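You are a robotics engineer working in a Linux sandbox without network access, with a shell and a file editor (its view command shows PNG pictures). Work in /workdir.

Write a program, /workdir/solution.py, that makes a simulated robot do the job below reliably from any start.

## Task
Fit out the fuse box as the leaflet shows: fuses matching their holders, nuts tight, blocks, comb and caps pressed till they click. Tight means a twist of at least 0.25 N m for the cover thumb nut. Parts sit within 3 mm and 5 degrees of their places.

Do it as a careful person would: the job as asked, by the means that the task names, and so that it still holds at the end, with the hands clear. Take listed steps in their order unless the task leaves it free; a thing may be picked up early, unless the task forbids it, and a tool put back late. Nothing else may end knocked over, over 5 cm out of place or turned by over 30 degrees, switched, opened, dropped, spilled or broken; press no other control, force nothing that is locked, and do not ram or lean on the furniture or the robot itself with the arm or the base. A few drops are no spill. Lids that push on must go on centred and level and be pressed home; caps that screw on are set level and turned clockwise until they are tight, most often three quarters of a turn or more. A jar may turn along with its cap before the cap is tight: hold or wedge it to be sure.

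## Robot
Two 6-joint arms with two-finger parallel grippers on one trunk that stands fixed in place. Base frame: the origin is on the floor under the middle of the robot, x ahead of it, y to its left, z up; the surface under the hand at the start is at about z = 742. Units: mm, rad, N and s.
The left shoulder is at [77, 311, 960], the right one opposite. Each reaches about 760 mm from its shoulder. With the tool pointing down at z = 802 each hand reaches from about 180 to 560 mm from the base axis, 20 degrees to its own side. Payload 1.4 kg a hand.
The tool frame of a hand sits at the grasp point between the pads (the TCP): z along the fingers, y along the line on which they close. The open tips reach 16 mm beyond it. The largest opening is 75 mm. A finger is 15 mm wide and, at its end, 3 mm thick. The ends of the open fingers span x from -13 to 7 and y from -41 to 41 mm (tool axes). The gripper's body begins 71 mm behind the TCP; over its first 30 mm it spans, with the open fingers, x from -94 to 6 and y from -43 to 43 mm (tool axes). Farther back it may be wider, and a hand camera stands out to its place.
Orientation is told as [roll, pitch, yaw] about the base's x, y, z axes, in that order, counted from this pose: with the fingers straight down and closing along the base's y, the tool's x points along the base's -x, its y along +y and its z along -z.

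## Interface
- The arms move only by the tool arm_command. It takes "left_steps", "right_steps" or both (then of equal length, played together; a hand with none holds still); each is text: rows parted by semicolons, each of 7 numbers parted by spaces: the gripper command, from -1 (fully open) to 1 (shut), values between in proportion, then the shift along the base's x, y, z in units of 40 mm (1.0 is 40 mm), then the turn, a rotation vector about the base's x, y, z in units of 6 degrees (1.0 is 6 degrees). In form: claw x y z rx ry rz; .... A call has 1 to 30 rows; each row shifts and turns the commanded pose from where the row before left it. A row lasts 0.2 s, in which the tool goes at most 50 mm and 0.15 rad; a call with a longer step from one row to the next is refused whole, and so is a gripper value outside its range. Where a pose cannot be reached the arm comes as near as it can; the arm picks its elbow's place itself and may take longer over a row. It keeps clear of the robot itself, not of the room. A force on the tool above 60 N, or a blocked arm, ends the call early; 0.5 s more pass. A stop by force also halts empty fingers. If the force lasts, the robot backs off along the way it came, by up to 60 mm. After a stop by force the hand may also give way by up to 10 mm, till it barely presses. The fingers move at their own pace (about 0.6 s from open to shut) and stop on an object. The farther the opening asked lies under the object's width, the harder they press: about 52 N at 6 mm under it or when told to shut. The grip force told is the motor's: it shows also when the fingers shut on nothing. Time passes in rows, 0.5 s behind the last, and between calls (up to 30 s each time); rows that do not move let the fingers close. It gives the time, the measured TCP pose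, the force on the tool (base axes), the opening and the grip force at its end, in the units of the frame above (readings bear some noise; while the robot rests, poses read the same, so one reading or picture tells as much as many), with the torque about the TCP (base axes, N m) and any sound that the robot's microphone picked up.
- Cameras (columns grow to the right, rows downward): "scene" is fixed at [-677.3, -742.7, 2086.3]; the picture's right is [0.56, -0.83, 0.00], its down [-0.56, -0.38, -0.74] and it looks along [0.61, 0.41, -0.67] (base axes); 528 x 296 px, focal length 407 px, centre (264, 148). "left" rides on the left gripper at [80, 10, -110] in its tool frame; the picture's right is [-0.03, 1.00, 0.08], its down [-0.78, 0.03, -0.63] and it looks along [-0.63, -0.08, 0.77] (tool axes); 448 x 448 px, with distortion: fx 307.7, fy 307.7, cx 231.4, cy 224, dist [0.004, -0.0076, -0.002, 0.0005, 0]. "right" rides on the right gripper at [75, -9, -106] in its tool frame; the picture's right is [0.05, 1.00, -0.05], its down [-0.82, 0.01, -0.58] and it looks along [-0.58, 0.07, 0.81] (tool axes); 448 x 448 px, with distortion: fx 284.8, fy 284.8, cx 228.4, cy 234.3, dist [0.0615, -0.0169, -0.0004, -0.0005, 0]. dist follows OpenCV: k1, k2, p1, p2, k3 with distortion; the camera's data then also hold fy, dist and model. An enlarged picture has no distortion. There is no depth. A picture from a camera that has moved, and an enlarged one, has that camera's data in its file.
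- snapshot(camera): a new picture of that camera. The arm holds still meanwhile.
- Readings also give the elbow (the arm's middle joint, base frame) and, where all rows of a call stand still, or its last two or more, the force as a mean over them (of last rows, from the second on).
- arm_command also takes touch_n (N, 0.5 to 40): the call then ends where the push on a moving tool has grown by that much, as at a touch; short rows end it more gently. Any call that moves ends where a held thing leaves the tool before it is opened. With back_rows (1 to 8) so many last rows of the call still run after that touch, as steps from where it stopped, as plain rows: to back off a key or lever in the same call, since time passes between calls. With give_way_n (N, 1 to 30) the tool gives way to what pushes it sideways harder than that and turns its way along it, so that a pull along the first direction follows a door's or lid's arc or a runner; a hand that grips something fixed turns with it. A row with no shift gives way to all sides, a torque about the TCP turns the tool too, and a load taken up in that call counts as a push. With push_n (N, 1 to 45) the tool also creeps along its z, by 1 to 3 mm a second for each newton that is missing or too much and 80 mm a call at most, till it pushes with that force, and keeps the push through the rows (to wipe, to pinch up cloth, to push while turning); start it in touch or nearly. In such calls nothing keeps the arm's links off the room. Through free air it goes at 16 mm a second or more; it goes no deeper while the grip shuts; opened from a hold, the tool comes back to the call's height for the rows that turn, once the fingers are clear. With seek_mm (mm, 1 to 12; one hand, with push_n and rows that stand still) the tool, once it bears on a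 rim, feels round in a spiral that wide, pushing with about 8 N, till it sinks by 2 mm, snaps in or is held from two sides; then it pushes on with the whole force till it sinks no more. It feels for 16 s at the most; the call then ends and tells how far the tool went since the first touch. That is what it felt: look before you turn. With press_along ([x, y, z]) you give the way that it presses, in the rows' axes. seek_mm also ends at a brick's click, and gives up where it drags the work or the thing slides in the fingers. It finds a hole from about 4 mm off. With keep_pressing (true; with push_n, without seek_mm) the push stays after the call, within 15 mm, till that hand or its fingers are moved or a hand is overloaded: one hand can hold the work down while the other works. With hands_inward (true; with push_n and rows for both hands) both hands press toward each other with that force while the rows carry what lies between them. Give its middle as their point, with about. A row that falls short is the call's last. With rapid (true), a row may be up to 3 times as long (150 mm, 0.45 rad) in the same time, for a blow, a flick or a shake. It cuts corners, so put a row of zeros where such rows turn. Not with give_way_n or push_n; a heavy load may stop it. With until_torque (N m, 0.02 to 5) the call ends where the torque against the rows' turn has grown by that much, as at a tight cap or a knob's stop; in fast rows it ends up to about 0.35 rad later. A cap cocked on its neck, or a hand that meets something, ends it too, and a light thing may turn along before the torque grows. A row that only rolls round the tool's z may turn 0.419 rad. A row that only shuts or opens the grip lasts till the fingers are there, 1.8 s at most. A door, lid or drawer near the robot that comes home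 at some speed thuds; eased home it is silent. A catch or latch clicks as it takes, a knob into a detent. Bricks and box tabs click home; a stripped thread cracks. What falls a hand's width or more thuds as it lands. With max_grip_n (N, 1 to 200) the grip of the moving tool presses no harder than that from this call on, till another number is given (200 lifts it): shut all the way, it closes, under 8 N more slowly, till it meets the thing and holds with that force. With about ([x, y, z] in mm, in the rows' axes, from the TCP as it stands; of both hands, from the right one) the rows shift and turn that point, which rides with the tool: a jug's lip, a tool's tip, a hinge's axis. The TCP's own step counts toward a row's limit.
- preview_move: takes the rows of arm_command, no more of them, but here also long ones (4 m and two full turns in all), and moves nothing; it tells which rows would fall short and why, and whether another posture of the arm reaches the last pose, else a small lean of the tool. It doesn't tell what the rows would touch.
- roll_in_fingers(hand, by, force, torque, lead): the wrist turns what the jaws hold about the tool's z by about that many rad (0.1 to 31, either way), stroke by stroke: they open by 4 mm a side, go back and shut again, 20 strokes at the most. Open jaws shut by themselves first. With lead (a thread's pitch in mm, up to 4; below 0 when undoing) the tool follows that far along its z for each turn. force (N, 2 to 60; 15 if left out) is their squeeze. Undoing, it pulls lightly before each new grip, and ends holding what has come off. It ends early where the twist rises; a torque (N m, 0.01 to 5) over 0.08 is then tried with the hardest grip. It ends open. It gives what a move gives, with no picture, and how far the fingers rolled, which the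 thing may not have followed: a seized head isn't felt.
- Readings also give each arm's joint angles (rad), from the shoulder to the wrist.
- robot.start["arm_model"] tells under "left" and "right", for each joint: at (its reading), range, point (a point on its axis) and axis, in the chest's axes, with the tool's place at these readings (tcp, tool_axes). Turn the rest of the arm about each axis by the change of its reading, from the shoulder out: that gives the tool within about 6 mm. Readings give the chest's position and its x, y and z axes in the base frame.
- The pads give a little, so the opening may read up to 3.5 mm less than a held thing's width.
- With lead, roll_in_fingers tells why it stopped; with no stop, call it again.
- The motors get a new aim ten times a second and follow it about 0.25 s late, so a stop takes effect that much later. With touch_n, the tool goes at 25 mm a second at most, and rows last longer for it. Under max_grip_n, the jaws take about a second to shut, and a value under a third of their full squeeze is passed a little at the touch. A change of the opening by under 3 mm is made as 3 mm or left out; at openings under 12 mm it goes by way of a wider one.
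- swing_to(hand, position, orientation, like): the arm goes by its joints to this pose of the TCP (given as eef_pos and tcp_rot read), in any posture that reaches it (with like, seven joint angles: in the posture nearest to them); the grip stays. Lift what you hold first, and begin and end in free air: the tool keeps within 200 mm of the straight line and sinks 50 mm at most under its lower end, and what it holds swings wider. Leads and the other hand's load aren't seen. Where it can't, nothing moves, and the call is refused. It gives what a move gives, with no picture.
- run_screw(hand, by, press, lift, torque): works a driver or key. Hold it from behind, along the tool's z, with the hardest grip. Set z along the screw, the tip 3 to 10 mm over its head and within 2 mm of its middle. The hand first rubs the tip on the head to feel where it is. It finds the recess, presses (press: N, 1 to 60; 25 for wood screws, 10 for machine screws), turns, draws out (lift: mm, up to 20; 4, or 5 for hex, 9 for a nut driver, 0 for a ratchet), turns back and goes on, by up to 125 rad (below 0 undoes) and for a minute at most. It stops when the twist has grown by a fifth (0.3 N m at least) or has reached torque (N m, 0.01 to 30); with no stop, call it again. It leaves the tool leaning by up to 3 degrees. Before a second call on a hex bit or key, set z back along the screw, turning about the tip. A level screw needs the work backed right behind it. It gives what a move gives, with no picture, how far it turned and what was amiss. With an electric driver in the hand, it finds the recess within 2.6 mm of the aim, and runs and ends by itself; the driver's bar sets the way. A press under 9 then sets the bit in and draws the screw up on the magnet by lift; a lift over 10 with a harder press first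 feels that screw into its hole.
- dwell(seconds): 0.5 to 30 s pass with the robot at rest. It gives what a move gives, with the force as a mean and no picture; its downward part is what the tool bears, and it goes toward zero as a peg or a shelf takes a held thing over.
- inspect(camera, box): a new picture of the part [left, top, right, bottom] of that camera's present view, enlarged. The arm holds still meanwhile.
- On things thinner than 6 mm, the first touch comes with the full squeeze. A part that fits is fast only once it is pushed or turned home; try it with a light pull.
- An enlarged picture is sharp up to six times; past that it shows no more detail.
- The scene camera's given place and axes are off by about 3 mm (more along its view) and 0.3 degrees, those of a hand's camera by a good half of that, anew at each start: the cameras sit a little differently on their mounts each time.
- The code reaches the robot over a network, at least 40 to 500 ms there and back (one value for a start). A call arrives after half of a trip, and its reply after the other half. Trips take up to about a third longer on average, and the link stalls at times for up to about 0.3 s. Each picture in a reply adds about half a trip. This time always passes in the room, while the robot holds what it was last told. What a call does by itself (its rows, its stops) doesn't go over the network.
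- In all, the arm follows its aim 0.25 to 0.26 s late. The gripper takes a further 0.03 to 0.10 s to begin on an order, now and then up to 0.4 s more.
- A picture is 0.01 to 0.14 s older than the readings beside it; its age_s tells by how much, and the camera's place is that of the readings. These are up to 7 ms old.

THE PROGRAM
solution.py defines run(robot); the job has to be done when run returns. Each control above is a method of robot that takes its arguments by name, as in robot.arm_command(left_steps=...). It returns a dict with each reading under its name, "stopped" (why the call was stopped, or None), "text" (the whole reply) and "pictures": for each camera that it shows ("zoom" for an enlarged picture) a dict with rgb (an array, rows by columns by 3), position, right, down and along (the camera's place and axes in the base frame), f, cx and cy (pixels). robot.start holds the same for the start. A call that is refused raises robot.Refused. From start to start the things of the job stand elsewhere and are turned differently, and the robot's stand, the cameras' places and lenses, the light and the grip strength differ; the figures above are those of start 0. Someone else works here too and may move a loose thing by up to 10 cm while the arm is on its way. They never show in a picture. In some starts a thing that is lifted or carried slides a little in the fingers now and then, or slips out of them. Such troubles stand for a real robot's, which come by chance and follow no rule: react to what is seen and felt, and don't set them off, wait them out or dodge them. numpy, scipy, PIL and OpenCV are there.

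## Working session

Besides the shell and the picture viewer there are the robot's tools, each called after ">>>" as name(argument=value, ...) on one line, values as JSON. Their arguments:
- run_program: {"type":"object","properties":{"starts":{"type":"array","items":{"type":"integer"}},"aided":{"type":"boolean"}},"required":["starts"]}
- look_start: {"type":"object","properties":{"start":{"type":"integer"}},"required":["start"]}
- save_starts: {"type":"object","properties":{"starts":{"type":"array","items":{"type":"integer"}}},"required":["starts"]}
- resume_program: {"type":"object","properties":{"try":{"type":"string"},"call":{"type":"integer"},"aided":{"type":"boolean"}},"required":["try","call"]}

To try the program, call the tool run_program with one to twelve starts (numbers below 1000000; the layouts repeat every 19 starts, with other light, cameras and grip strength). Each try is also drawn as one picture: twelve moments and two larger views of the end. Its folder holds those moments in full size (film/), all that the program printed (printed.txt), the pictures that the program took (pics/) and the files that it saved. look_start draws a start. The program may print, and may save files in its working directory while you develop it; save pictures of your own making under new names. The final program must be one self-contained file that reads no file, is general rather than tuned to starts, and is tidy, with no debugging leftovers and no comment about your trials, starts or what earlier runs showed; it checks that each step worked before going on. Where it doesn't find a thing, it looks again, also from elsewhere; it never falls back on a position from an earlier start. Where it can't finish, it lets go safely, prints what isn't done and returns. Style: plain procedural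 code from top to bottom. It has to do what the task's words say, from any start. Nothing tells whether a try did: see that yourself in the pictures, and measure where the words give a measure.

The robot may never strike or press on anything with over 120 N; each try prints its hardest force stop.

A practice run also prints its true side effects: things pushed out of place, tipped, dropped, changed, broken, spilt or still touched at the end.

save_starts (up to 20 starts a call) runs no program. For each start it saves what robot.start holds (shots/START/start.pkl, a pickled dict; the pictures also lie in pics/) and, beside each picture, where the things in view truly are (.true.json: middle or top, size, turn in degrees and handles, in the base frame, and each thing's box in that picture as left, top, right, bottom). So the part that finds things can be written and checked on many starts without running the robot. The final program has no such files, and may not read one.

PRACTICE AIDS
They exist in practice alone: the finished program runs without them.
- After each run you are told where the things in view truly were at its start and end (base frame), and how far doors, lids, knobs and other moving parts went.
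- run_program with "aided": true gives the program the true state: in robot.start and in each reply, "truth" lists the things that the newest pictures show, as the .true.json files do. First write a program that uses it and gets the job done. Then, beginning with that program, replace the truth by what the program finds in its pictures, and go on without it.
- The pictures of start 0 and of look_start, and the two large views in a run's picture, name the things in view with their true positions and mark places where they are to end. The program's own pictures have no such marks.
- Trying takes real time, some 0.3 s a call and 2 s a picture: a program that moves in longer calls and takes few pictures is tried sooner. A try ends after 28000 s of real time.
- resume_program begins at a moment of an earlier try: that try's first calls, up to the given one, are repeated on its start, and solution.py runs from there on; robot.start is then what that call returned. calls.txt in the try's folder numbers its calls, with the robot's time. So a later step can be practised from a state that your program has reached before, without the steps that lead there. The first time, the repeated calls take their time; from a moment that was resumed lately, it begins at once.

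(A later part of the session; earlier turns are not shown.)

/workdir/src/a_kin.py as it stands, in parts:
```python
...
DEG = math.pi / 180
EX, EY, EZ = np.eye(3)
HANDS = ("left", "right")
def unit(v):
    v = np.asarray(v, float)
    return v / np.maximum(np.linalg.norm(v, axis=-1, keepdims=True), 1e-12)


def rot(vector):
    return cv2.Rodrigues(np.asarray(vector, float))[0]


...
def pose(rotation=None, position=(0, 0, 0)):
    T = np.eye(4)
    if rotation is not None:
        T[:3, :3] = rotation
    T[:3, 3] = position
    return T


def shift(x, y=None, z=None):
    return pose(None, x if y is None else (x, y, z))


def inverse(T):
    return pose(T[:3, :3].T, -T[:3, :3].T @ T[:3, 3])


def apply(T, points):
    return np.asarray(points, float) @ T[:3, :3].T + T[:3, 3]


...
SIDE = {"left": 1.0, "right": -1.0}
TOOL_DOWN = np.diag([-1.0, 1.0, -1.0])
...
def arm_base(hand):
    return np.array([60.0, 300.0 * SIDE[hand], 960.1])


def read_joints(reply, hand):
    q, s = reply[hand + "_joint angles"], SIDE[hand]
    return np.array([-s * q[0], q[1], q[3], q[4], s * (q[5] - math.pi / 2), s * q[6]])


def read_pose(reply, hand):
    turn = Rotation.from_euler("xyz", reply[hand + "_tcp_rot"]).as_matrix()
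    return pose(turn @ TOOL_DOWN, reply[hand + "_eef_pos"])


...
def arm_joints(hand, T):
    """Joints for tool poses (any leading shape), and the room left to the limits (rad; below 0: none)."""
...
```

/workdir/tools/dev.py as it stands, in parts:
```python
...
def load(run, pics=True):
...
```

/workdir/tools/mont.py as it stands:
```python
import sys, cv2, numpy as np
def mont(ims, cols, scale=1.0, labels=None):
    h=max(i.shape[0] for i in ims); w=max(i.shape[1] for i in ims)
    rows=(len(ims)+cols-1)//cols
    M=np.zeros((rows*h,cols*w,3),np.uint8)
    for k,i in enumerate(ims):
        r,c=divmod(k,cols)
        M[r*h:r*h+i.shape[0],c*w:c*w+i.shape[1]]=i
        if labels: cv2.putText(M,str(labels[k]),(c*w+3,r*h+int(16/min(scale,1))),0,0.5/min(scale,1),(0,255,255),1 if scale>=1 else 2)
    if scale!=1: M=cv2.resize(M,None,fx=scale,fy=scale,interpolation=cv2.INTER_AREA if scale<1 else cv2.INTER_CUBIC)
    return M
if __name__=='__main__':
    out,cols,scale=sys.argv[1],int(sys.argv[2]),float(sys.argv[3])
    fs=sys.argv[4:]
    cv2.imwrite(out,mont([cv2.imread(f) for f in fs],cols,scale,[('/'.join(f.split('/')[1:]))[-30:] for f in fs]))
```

>>> run_program(starts=[19], aided=true)

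```text
start 19: the program ran to its end; ended at 214 s after 185 calls; force stops 0; side effects: none; picture: runs/005_start19/film.png
truly, at the start (base frame, mm): blue cartridge fuse middle [261.0, 94.0, 761.0], turned -180.0 degrees; red cartridge fuse middle [489.0, 199.0, 761.0], turned 162.0 degrees; green cartridge fuse middle [432.0, 102.0, 761.0], turned 7.0 degrees; yellow cartridge fuse middle [516.0, 254.0, 761.0], turned -91.0 degrees; fuse box cover middle [516.0, -317.0, 765.0], turned -105.0 degrees; blue fuse holder middle [341.0, 170.0, 753.0], turned -3.0 degrees; fuse cap middle [419.0, -169.0, 753.0], turned 125.0 degrees; red fuse holder middle [413.0, 289.0, 753.0], turned -28.0 degrees; fuse cap middle [400.0, -517.0, 753.0], turned -1.0 degrees; green fuse holder middle [613.0, 391.0, 753.0], turned 39.0 degrees; fuse cap middle [338.0, -144.0, 753.0], turned -1.0 degrees; yellow fuse holder middle [397.0, 25.0, 753.0], turned -1.0 degrees; fuse cap middle [324.0, -280.0, 753.0], turned 19.0 degrees; isolator block middle [494.0, 139.0, 774.0], turned -99.0 degrees; busbar comb middle [717.0, 250.0, 747.0], turned 80.0 degrees; cover thumb nut middle [395.0, -278.0, 749.0], turned -25.0 degrees
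truly, at the end (base frame, mm): blue cartridge fuse middle [261.0, 94.0, 761.0], turned -180.0 degrees; red cartridge fuse middle [489.0, 199.0, 761.0], turned 162.0 degrees; green cartridge fuse middle [432.0, 102.0, 761.0], turned 7.0 degrees; yellow cartridge fuse middle [516.0, 254.0, 761.0], turned -91.0 degrees; fuse box cover middle [516.0, -317.0, 765.0], turned -105.0 degrees; blue fuse holder middle [341.0, 170.0, 753.0], turned -3.0 degrees; fuse cap middle [419.0, -169.0, 753.0], turned 125.0 degrees; red fuse holder middle [413.0, 289.0, 753.0], turned -28.0 degrees; fuse cap middle [400.0, -517.0, 753.0], turned -1.0 degrees; green fuse holder middle [613.0, 391.0, 753.0], turned 39.0 degrees; fuse cap middle [338.0, -144.0, 753.0], turned -1.0 degrees; yellow fuse holder middle [397.0, 25.0, 753.0], turned -1.0 degrees; fuse cap middle [324.0, -280.0, 753.0], turned 19.0 degrees; isolator block middle [494.0, 139.0, 774.0], turned -99.0 degrees; busbar comb middle [717.0, 250.0, 747.0], turned 80.0 degrees; cover thumb nut middle [395.0, -278.0, 749.0], turned -25.0 degrees
```

```bash
cd /workdir; cat runs/005_start19/printed.txt | cut -c1-300; python3 - <<'E'
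import sys; sys.path[:0]=['src','tools']
from a_kin import *
from dev import load
from mont import mont
np.set_printoptions(precision=2,suppress=True,linewidth=150)
L=load(5)
print(L[3][3]['text'])
import collections
dt=collections.defaultdict(list)
for a,b in zip(L,L[1:]): dt[b[1]].append((b[3]['wall']-a[3]['wall'],b[3].get('time',0)-a[3].get('time',0)))
print({k:np.mean(v,0) for k,v in dt.items()})
print(L[5][3].keys(), L[5][3]['text'])
for i,(n,name,kw,r) in enumerate(L[:50]):
    if name=='swing_to':
        h=kw['hand']; T=pose(Rotation.from_euler('xyz',kw['orientation']).as_matrix()@TOOL_DOWN,kw['position'])
        r2=L[i+1][3]
        M=read_pose(r2,h)
        print(M[:3,3]-T[:3,3], (read_joints(r2,h)-arm_joints(h,T)[0])/DEG, M[:3,3]-read_pose(r,h)[:3,3], r2[h+'_contact_force'])
ims=[list(r['pictures'].values())[0]['rgb'][:,:,::-1] for n,name,kw,r in L if name=='snapshot']
cv2.imwrite('v/a.png',mont(ims[:6]+ims[30:36],4))
E
```

```text
time: 5.7
left_eef_pos: [451.0, 351.6, 935.7]
left_tcp_rot: [0.431, 0.464, -1.658]
left_contact_force: [-3.0, 0.7, -0.4]
left_ft_torque: [-0.07, -0.06, 0.0]
left_finger_gap: 75.1
left_grasp_force: 0.1
left_joint angles: [0.154, 0.131, 0.0, 2.105, 0.459, 2.019, -1.71]
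left_elbow: [113.9, 291.9, 1221.9]
right_eef_pos: [201.1, -522.2, 999.5]
right_tcp_rot: [-0.009, -0.003, -0.897]
right_contact_force: [1.6, -1.2, 0.4]
right_ft_torque: [-0.05, -0.01, -0.02]
right_finger_gap: 75.1
right_grasp_force: 0.0
right_joint angles: [-0.984, 0.131, 0.0, 1.607, 1.4, 1.58, -0.087]
right_elbow: [90.1, -345.0, 1222.0]
chest position: [-0.1, -0.1, 960.1]
chest axes: [[1.0, -0.0001, 0.0], [0.0001, 1.0, 0.0], [0.0, 0.0, 1.0]]
{'swing_to': array([  0.89, 104.72]), 'dwell': array([0.64, 1.33]), 'snapshot': array([   0.52, -111.17])}
dict_keys(['stopped', 'text', 'taken', 'truth', 'pictures', 'wall', 'cpu']) taken
[ 0.2  1.1 -0.6] [ 0.05  0.09 -0.   -0.18  0.18 -0.11] [-1.  -0.5  0.2] [0.2, -0.8, 0.4]
[ 1.1 -2.2 -0.5] [ 0.29  0.32 -0.35 -0.18 -0.53 -0.12] [-1.2  1.   1.3] [1.6, -1.2, 0.4]
[ 1.14 -0.12  1.44] [ 0.1   0.01 -0.45  0.29 -0.25  0.26] [ 0.  -0.5  0.1] [0.5, -0.1, -0.3]
[-0.32  1.42  1.37] [ 0.06 -0.52  0.41 -0.18  0.21 -0.39] [ 0.6 -0.6  0.9] [-1.2, 0.7, 0.6]
[-0.23  1.78 -1.6 ] [ 0.23  0.01  0.37 -0.49  0.25  0.16] [0.  0.9 1.6] [0.0, 0.7, -0.6]
[-0.22 -0.15 -1.11] [ 0.15  0.31 -0.05  0.11 -0.24  0.18] [-0.8 -0.1 -1. ] [1.2, -0.5, 0.1]
[-1.17  1.42  1.02] [ 0.02 -0.39  0.22  0.18  0.24 -0.43] [-0.5 -0.5  0.1] [-1.2, 0.9, -0.1]
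[ 1.54 -0.46 -1.31] [-0.06  0.39 -0.14 -0.06 -0.29 -0.16] [-1.   0.9  0.2] [1.9, 1.1, -0.2]
[-1.11  1.08 -1.59] [ 0.24  0.5  -0.39  0.42  0.08 -0.41] [0.  0.2 0.1] [1.0, 0.1, -0.3]
[ 0.3  -1.52  2.53] [-0.11 -0.47  0.38 -0.31 -0.04  0.49] [-0.1 -0.5  0.4] [-3.3, -1.0, -1.0]
[-0.53  2.46 -4.51] [ 0.08  0.85 -0.52  0.35  0.58 -0.27] [-0.3  0.2 -0.4] [0.7, 0.8, 0.1]
[ 1.56  0.2  -0.24] [ 0.11  0.4  -0.43 -0.02 -0.17  0.03] [ 0.2 -0.4 -0.3] [0.5, -0.6, -0.1]
[-0.54 -0.87  1.64] [-0.03 -0.14 -0.28  0.35 -0.37 -0.01] [ 0.6 -0.6  0.8] [-1.9, 1.4, -0.9]
[1.11 0.02 0.24] [-0.12  0.3  -0.52  0.29  0.23 -0.29] [ 0.1  0.4 -0.2] [1.3, -2.0, 0.2]
[0.02 0.15 1.73] [ 0.06 -0.32  0.14 -0.14 -0.17 -0.28] [1.3 1.1 1.4] [-1.3, -0.9, -0.7]
[-0.9  -2.43  2.88] [-0.09 -0.43  0.01  0.21 -0.55  0.21] [ 0.2 -0.4  0.7] [-1.0, 1.4, -0.9]
[-0.56 -0.51  0.41] [-0.17 -0.23  0.32 -0.22  0.08 -0.33] [ 0.2 -0.2  1.9] [-2.5, 2.4, -0.7]
[-0.29 -1.77 -2.56] [-0.09  0.48 -0.43  0.43 -0.4   0.07] [-0.3  0.9 -0.6] [2.3, -0.9, 0.5][ WARN:0@0.264] global loadsave.cpp:275 findDecoder imread_('/workdir/runs/005_start19/pics/005_left.png'): can't open/read file: check file path/integrity
[ WARN:0@0.264] global loadsave.cpp:275 findDecoder imread_('/workdir/runs/005_start19/pics/008_left.png'): can't open/read file: check file path/integrity
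[ WARN:0@0.264] global loadsave.cpp:275 findDecoder imread_('/workdir/runs/005_start19/pics/011_left.png'): can't open/read file: check file path/integrity
[ WARN:0@0.264] global loadsave.cpp:275 findDecoder imread_('/workdir/runs/005_start19/pics/014_left.png'): can't open/read file: check file path/integrity
[ WARN:0@0.278] global loadsave.cpp:275 findDecoder imread_('/workdir/runs/005_start19/pics/023_left.png'): can't open/read file: check file path/integrity
[ WARN:0@0.278] global loadsave.cpp:275 findDecoder imread_('/workdir/runs/005_start19/pics/026_left.png'): can't open/read file: check file path/integrity
[ WARN:0@0.278] global loadsave.cpp:275 findDecoder imread_('/workdir/runs/005_start19/pics/029_left.png'): can't open/read file: check file path/integrity
[ WARN:0@0.278] global loadsave.cpp:275 findDecoder imread_('/workdir/runs/005_start19/pics/032_left.png'): can't open/read file: check file path/integrity
[ WARN:0@0.278] global loadsave.cpp:275 findDecoder imread_('/workdir/runs/005_start19/pics/035_left.png'): can't open/read file: check file path/integrity
[ WARN:0@0.291] global loadsave.cpp:275 findDecoder imread_('/workdir/runs/005_start19/pics/044_left.png'): can't open/read file: check file path/integrity
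[ WARN:0@0.291] global loadsave.cpp:275 findDecoder imread_('/workdir/runs/005_start19/pics/047_left.png'): can't open/read file: check file path/integrity
[ WARN:0@0.291] global loadsave.cpp:275 findDecoder imread_('/workdir/runs/005_start19/pics/050_left.png'): can't open/read file: check file path/integrity
[ WARN:0@0.292] global loadsave.cpp:275 findDecoder imread_('/workdir/runs/005_start19/pics/053_left.png'): can't open/read file: check file path/integrity
[ WARN:0@0.298] global loadsave.cpp:275 findDecoder imread_('/workdir/runs/005_start19/pics/059_left.png'): can't open/read file: check file path/integrity
[ WARN:0@0.298] global loadsave.cpp:275 findDecoder imread_('/workdir/runs/005_start19/pics/062_left.png'): can't open/read file: check file path/integrity
[ WARN:0@0.298] global loadsave.cpp:275 findDecoder imread_('/workdir/runs/005_start19/pics/065_left.png'): can't open/read file: check file path/integrity
[ WARN:0@0.298] global loadsave.cpp:275 findDecoder imread_('/workdir/runs/005_start19/pics/068_left.png'): can't open/read file: check file path/integrity
[ WARN:0@0.311] global loadsave.cpp:275 findDecoder imread_('/workdir/runs/005_start19/pics/077_left.png'): can't open/read file: check file path/integrity
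[ WARN:0@0.311] global loadsave.cpp:275 findDecoder imread_('/workdir/runs/005_start19/pics/080_left.png'): can't open/read file: check file path/integrity
[ WARN:0@0.311] global loadsave.cpp:275 findDecoder imread_('/workdir/runs/005_start19/pics/083_left.png'): can't open/read file: check file path/integrity
[ WARN:0@0.312] global loadsave.cpp:275 findDecoder imread_('/workdir/runs/005_start19/pics/086_left.png'): can't open/read file: check file path/integrity
[ WARN:0@0.312] global loadsave.cpp:275 findDecoder imread_('/workdir/runs/005_start19/pics/089_left.png'): can't open/read file: check file path/integrity
[ WARN:0@0.323] global loadsave.cpp:275 findDecoder imread_('/workdir/runs/005_start19/pics/096_right.png'): can't open/read file: check file path/integrity
[ WARN:0@0.324] global loadsave.cpp:275 findDecoder imread_('/workdir/runs/005_start19/pics/099_right.png'): can't open/read file: check file path/integrity
[ WARN:0@0.324] global loadsave.cpp:275 findDecoder imread_('/workdir/runs/005_start19/pics/102_right.png'): can't open/read file: check file path/integrity
[ WARN:0@0.324] global loadsave.cpp:275 findDecoder imread_('/workdir/runs/005_start19/pics/105_right.png'): can't open/read file: check file path/integrity
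[ WARN:0@0.324] global loadsave.cpp:275 findDecoder imread_('/workdir/runs/005_start19/pics/108_right.png'): can't open/read file: check file path/integrity
[ WARN:0@0.324] global loadsave.cpp:275 findDecoder imread_('/workdir/runs/005_start19/pics/111_right.png'): can't open/read file: check file path/integrity
[ WARN:0@0.324] global loadsave.cpp:275 findDecoder imread_('/workdir/runs/005_start19/pics/114_right.png'): can't open/read file: check file path/integrity
[ WARN:0@0.324] global loadsave.cpp:275 findDecoder imread_('/workdir/runs/005_start19/pics/117_right.png'): can't open/read file: check file path/integrity
[ WARN:0@0.324] global loadsave.cpp:275 findDecoder imread_('/workdir/runs/005_start19/pics/120_right.png'): can't open/read file: check file path/integrity
[ WARN:0@0.324] global loadsave.cpp:275 findDecoder imread_('/workdir/runs/005_start19/pics/123_right.png'): can't open/read file: check file path/integrity
[ WARN:0@0.324] global loadsave.cpp:275 findDecoder imread_('/workdir/runs/005_start19/pics/126_right.png'): can't open/read file: check file path/integrity
[ WARN:0@0.343] global loadsave.cpp:275 findDecoder imread_('/workdir/runs/005_start19/pics/138_right.png'): can't open/read file: check file path/integrity
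[ WARN:0@0.344] global loadsave.cpp:275 findDecoder imread_('/workdir/runs/005_start19/pics/141_right.png'): can't open/read file: check file path/integrity
[ WARN:0@0.344] global loadsave.cpp:275 findDecoder imread_('/workdir/runs/005_start19/pics/144_right.png'): can't open/read file: check file path/integrity
[ WARN:0@0.344] global loadsave.cpp:275 findDecoder imread_('/workdir/runs/005_start19/pics/147_right.png'): can't open/read file: check file path/integrity
[ WARN:0@0.344] global loadsave.cpp:275 findDecoder imread_('/workdir/runs/005_start19/pics/150_right.png'): can't open/read file: check file path/integrity
[ WARN:0@0.344] global loadsave.cpp:275 findDecoder imread_('/workdir/runs/005_start19/pics/153_right.png'): can't open/read file: check file path/integrity
[ WARN:0@0.363] global loadsave.cpp:275 findDecoder imread_('/workdir/runs/005_start19/pics/165_right.png'): can't open/read file: check file path/integrity
[ WARN:0@0.363] global loadsave.cpp:275 findDecoder imread_('/workdir/runs/005_start19/pics/168_right.png'): can't open/read file: check file path/integrity
[ WARN:0@0.363] global loadsave.cpp:275 findDecoder imread_('/workdir/runs/005_start19/pics/171_right.png'): can't open/read file: check file path/integrity
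[ WARN:0@0.363] global loadsave.cpp:275 findDecoder imread_('/workdir/runs/005_start19/pics/174_right.png'): can't open/read file: check file path/integrity
[ WARN:0@0.363] global loadsave.cpp:275 findDecoder imread_('/workdir/runs/005_start19/pics/177_right.png'): can't open/read file: check file path/integrity
[ WARN:0@0.363] global loadsave.cpp:275 findDecoder imread_('/workdir/runs/005_start19/pics/180_right.png'): can't open/read file: check file path/integrity
[ WARN:0@0.369] global loadsave.cpp:275 findDecoder imread_('/workdir/runs/005_start19/pics/185_scene.png'): can't open/read file: check file path/integrity
Traceback (most recent call last):
  File "<stdin>", line 19, in <module>
TypeError: 'NoneType' object is not subscriptable
```

View /workdir/v/a.png

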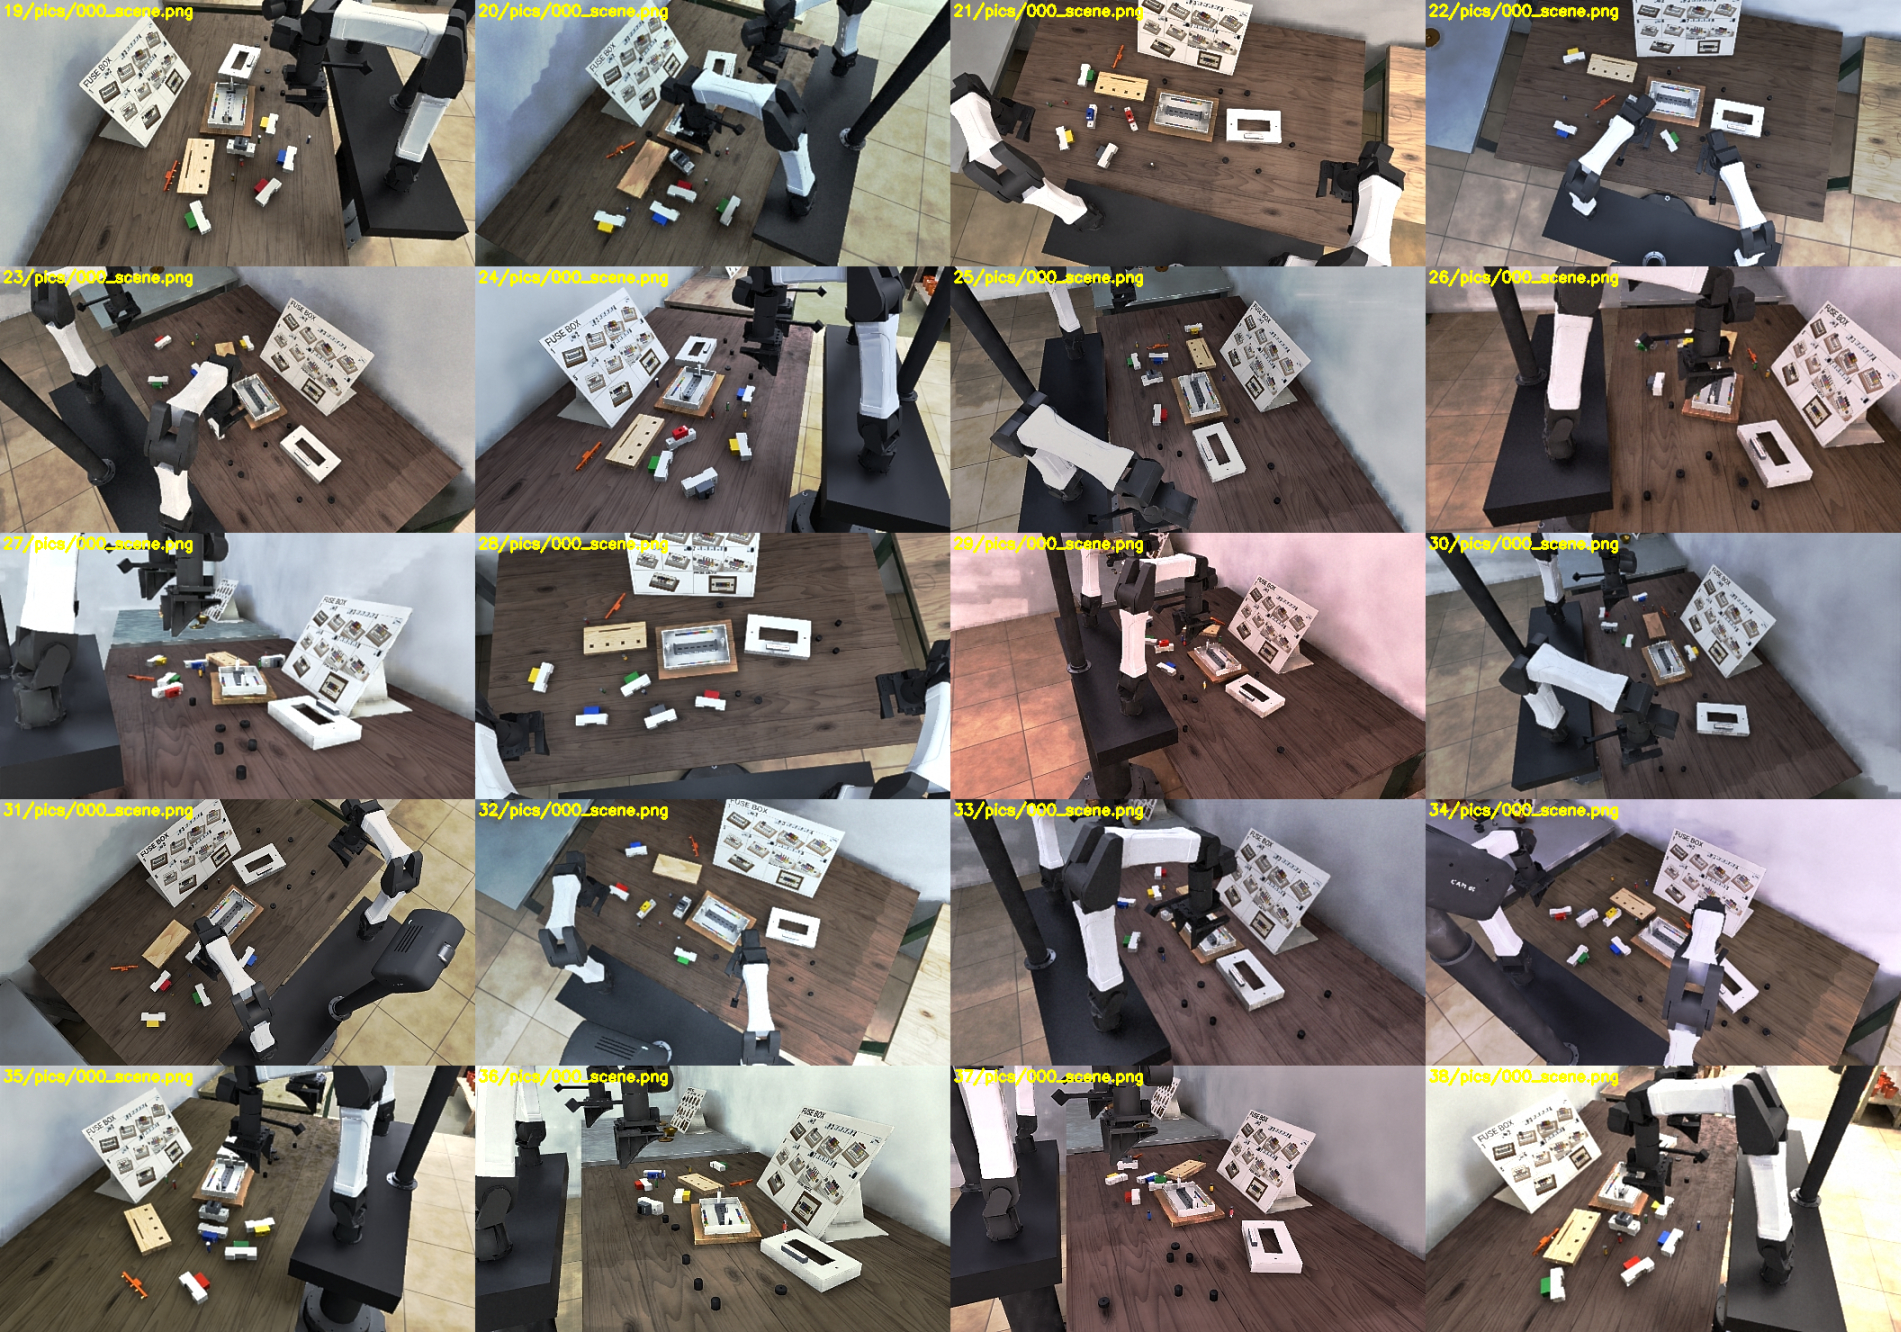

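```bash
cd /workdir && df -h . | tail -1; du -sh runs/005*; cat > tools/dev.py <<'E'
import pickle, numpy as np, cv2, time
class Rec:
    """dev wrapper that logs every call"""
    def __init__(s, robot, name='log.pkl'):
        s.r=robot; s.start=robot.start; s.Refused=robot.Refused; s.f=open(name,'wb'); s.n=0
        s.put('start',{},robot.start)
    def put(s,name,kw,rep):
        d=dict(rep) if isinstance(rep,dict) else {'refused':str(rep)}
        if 'pictures' in d: d['pictures']={k:{a:(b if a!='rgb' else cv2.imencode('.jpg',b[:,:,::-1],[cv2.IMWRITE_JPEG_QUALITY,97,cv2.IMWRITE_JPEG_SAMPLING_FACTOR,cv2.IMWRITE_JPEG_SAMPLING_FACTOR_444])[1]) for a,b in v.items()} for k,v in d['pictures'].items()}
        d['wall']=time.time(); d['cpu']=time.process_time()
        pickle.dump((s.n,name,kw,d),s.f); s.f.flush()
    def __getattr__(s,name):
        fn=getattr(s.r,name)
        def call(**kw):
            s.n+=1
            try: rep=fn(**kw)
            except s.r.Refused as e:
                s.put(name,kw,e); raise
            s.put(name,kw,rep); return rep
        return call
def rundir(run):
    import glob,os
    return run if isinstance(run,str) and os.path.isdir(run) else glob.glob(f'/workdir/runs/{int(run):03d}_*')[0]
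def decode(v):
    if v['rgb'].ndim!=3: v['rgb']=cv2.imdecode(v['rgb'],1)[:,:,::-1].copy()
    return v
def load(run, pics=True):
    out=[]
    with open(rundir(run)+'/log.pkl','rb') as f:
        while True:
            try: e=pickle.load(f)
            except (EOFError,pickle.UnpicklingError): break
            if pics:
                for k,v in e[3].get('pictures',{}).items(): decode(v)
            out.append(e)
    return out
E
cat > solution.py <<'E'
import sys; sys.path[:0]=['/workdir/src','/workdir/tools']
from a_kin import *
from dev import Rec
np.set_printoptions(precision=3,suppress=True,linewidth=150)
def campose(p): return pose(np.stack([p['right'],p['down'],p['along']],1),p['position'])
def run(robot):
    robot=Rec(robot)
    rng=np.random.default_rng(0)
    r=robot.start
    X={h:inverse(read_pose(r,h))@campose(r['pictures'][h]) for h in HANDS}
    def swing(h,T):
        e=Rotation.from_matrix(T[:3,:3]@TOOL_DOWN).as_euler('xyz')
        return robot.swing_to(hand=h,position=T[:3,3].tolist(),orientation=e.tolist())
    home={h:pose(rot(EZ*0.9*SIDE[h])@TOOL_DOWN,(200,520*SIDE[h],1000)) for h in HANDS}
    for h in HANDS: swing(h,home[h])
    things={'left':[((546,-45,770),130,4),((494,139,774),65,5),((341,170,753),60,4),((413,289,753),60,4),((397,25,753),60,3),((717,250,747),65,3),((261,94,761),30,3),((516,254,761),30,2),((650,250,750),110,2)],
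     'right':[((546,-45,770),130,6),((516,-317,765),125,6),((419,-169,753),25,3),((395,-278,749),25,4),((397,25,753),60,4),((494,139,774),65,3),((400,-517,753),25,3)]}
    for h in HANDS:
      for c,rad,N in things[h]:
        c=np.array(c,float); cands=[]
        for k in range(4000):
            d=c-arm_base(h); a=math.atan2(d[1],d[0])
            R=rot(EZ*a)@rot(EY*-rng.uniform(-0.7,0.6))@rot(EX*rng.uniform(-.7,.7))@rot(EZ*rng.uniform(-2.3,2.3))@TOOL_DOWN
            dist=max(200,rad*2.2)*rng.uniform(1,1.3)
            ray=X[h][:3,:3]@unit([0,-0.3,1])
            T=pose(R,c-R@(X[h][:3,3]+ray*dist))
            if arm_joints(h,T)[1]<0.1 or T[2,3]<(880 if T[0,3]>420 else 840) or T[0,3]<230 or (T@X[h])[2,3]<880: continue
            cands.append((T,R@ray))
        chosen=[]
        for k in range(N):
            if not cands: print('none',c); break
            T,ray=min(cands,key=lambda x:x[1][2]) if k==0 else max(cands,key=lambda x:min(np.linalg.norm(x[1]-y) for y in chosen))
            chosen.append(ray)
            try:
                r=swing(h,shift(0,0,40)@T)
            except robot.Refused as e: print(e); continue
            robot.arm_command(**{h+'_steps':'-1 0 0 -0.5 0 0 0;-1 0 0 -0.5 0 0 0;-1 0 0 0 0 0 0'})
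            robot.dwell(seconds=0.5)
            p=robot.snapshot(camera=h)['pictures'][h]
            v=apply(inverse(campose(p)),c); u=v[:2]/v[2]*p['f']+[p['cx'],p['cy']]; w=min(220,rad/v[2]*p['f']+12)
            u=np.clip(u,w,448-w)
            robot.inspect(camera=h,box=[int(u[0]-w),int(u[1]-w),int(u[0]+w),int(u[1]+w)])
            robot.arm_command(**{h+'_steps':'-1 0 0 1 0 0 0'})
      swing(h,home[h])
    robot.snapshot(camera='scene')
    for x in (100,200,300):
        for y in (20,110,200): robot.inspect(camera='scene',box=[x,y,x+160,y+90])
E
```

```text
/dev/vda        252G  1.5G   80G   2% /
23M	runs/005_start19
```

>>> run_program(starts=[19])

```text
start 19: the program ran to its end; ended at 371 s after 340 calls; force stops 0; side effects: none; picture: runs/006_start19/film.png
truly, at the start (base frame, mm): blue cartridge fuse middle [261.0, 94.0, 761.0], turned -180.0 degrees; red cartridge fuse middle [489.0, 199.0, 761.0], turned 162.0 degrees; green cartridge fuse middle [432.0, 102.0, 761.0], turned 7.0 degrees; yellow cartridge fuse middle [516.0, 254.0, 761.0], turned -91.0 degrees; fuse box cover middle [516.0, -317.0, 765.0], turned -105.0 degrees; blue fuse holder middle [341.0, 170.0, 753.0], turned -3.0 degrees; fuse cap middle [419.0, -169.0, 753.0], turned 125.0 degrees; red fuse holder middle [413.0, 289.0, 753.0], turned -28.0 degrees; fuse cap middle [400.0, -517.0, 753.0], turned -1.0 degrees; green fuse holder middle [613.0, 391.0, 753.0], turned 39.0 degrees; fuse cap middle [338.0, -144.0, 753.0], turned -1.0 degrees; yellow fuse holder middle [397.0, 25.0, 753.0], turned -1.0 degrees; fuse cap middle [324.0, -280.0, 753.0], turned 19.0 degrees; isolator block middle [494.0, 139.0, 774.0], turned -99.0 degrees; busbar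 comb middle [717.0, 250.0, 747.0], turned 80.0 degrees; cover thumb nut middle [395.0, -278.0, 749.0], turned -25.0 degrees
truly, at the end (base frame, mm): blue cartridge fuse middle [261.0, 94.0, 761.0], turned -180.0 degrees; red cartridge fuse middle [489.0, 199.0, 761.0], turned 162.0 degrees; green cartridge fuse middle [432.0, 102.0, 761.0], turned 7.0 degrees; yellow cartridge fuse middle [516.0, 254.0, 761.0], turned -91.0 degrees; fuse box cover middle [516.0, -317.0, 765.0], turned -105.0 degrees; blue fuse holder middle [341.0, 170.0, 753.0], turned -3.0 degrees; fuse cap middle [419.0, -169.0, 753.0], turned 125.0 degrees; red fuse holder middle [413.0, 289.0, 753.0], turned -28.0 degrees; fuse cap middle [400.0, -517.0, 753.0], turned -1.0 degrees; green fuse holder middle [613.0, 391.0, 753.0], turned 39.0 degrees; fuse cap middle [338.0, -144.0, 753.0], turned -1.0 degrees; yellow fuse holder middle [397.0, 25.0, 753.0], turned -1.0 degrees; fuse cap middle [324.0, -280.0, 753.0], turned 19.0 degrees; isolator block middle [494.0, 139.0, 774.0], turned -99.0 degrees; busbar comb middle [717.0, 250.0, 747.0], turned 80.0 degrees; cover thumb nut middle [395.0, -278.0, 749.0], turned -25.0 degrees
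it found no way there; nothing moved
none [717. 250. 747.]
it found no way there; nothing moved
```

```bash
cd /workdir; python3 - <<'E'
import sys; sys.path[:0]=['src','tools']
from a_kin import *
from dev import load
from mont import mont
L=load(6)
Z=[(n,r['pictures']['zoom']['rgb'][:,:,::-1]) for n,name,kw,r in L if name=='inspect' and kw['camera']!='scene']
print(len(Z))
cv2.imwrite('v/a.png',mont([z for n,z in Z[:27]],7,0.6,[n for n,z in Z[:27]]))
cv2.imwrite('v/b.png',mont([z for n,z in Z[27:]],7,0.6,[n for n,z in Z[27:]]))
E
```

```text
54
```

View /workdir/v/a.png

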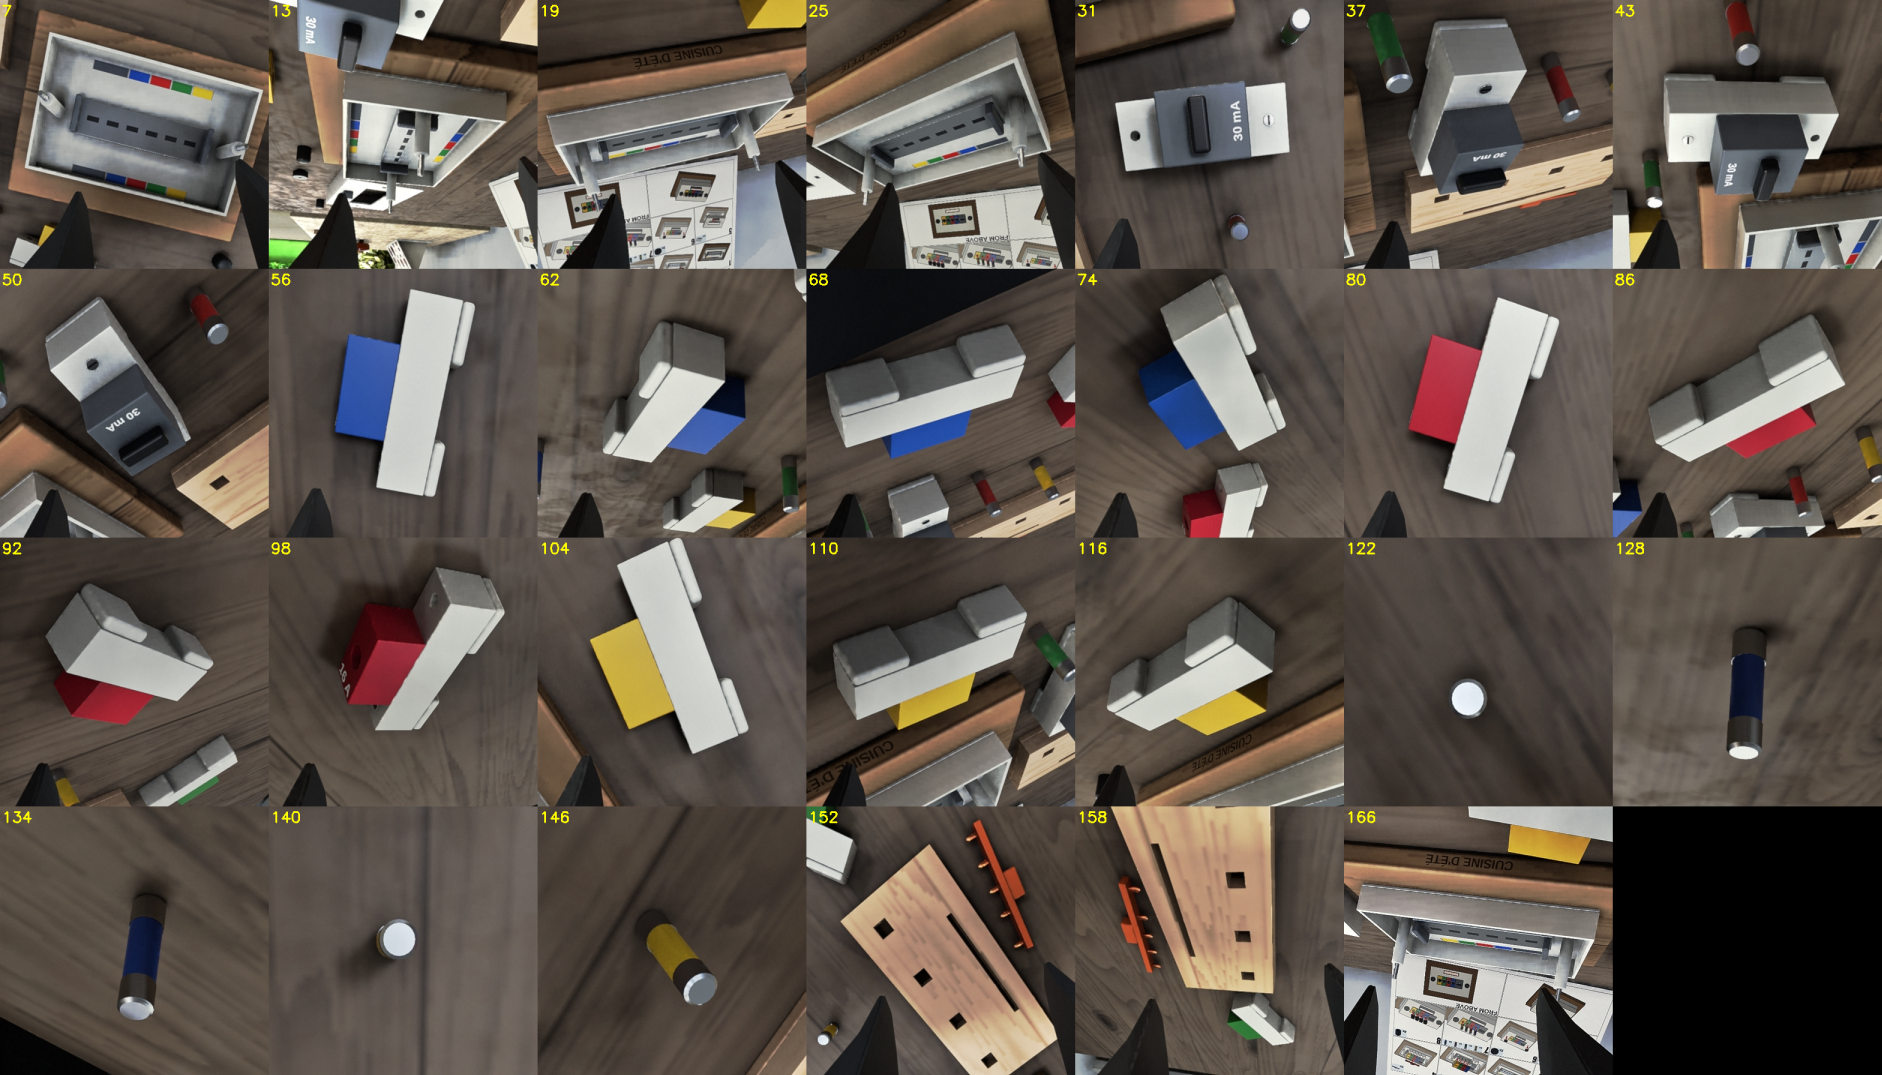

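View /workdir/v/b.png

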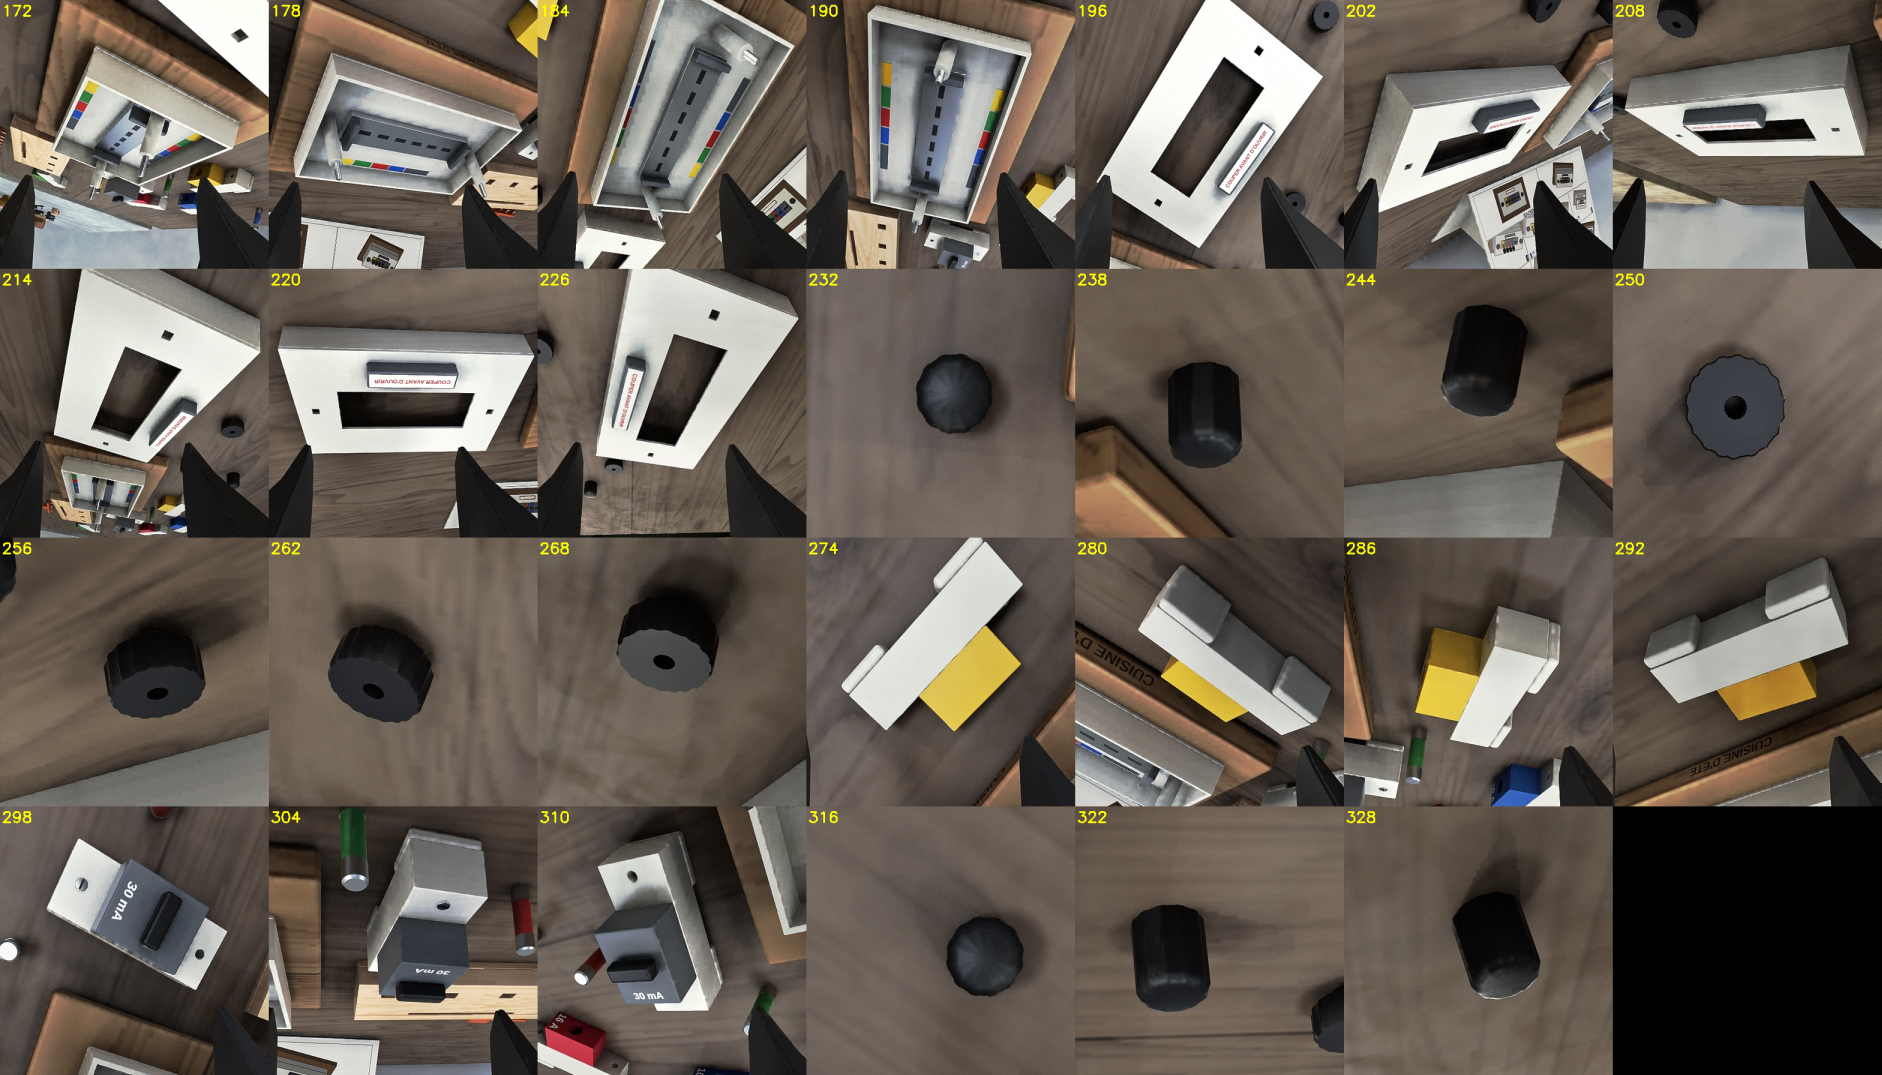

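```bash
cd /workdir && python3 - <<'E'
import sys; sys.path[:0]=['src','tools']
from a_kin import *
from dev import load
from mont import mont
L=load(6)
Z={n:r['pictures']['zoom']['rgb'][:,:,::-1] for n,name,kw,r in L if name=='inspect'}
cv2.imwrite('v/a.png',mont([Z[n] for n in (7,178,190,25,56,31)],3,1.5))
S=[n for n,name,kw,r in L if name=='inspect' and kw['camera']=='scene']
cv2.imwrite('v/b.png',mont([Z[S[i]] for i in (0,3,1,4)],2,1.5))
E
```

```text
(no output)
```

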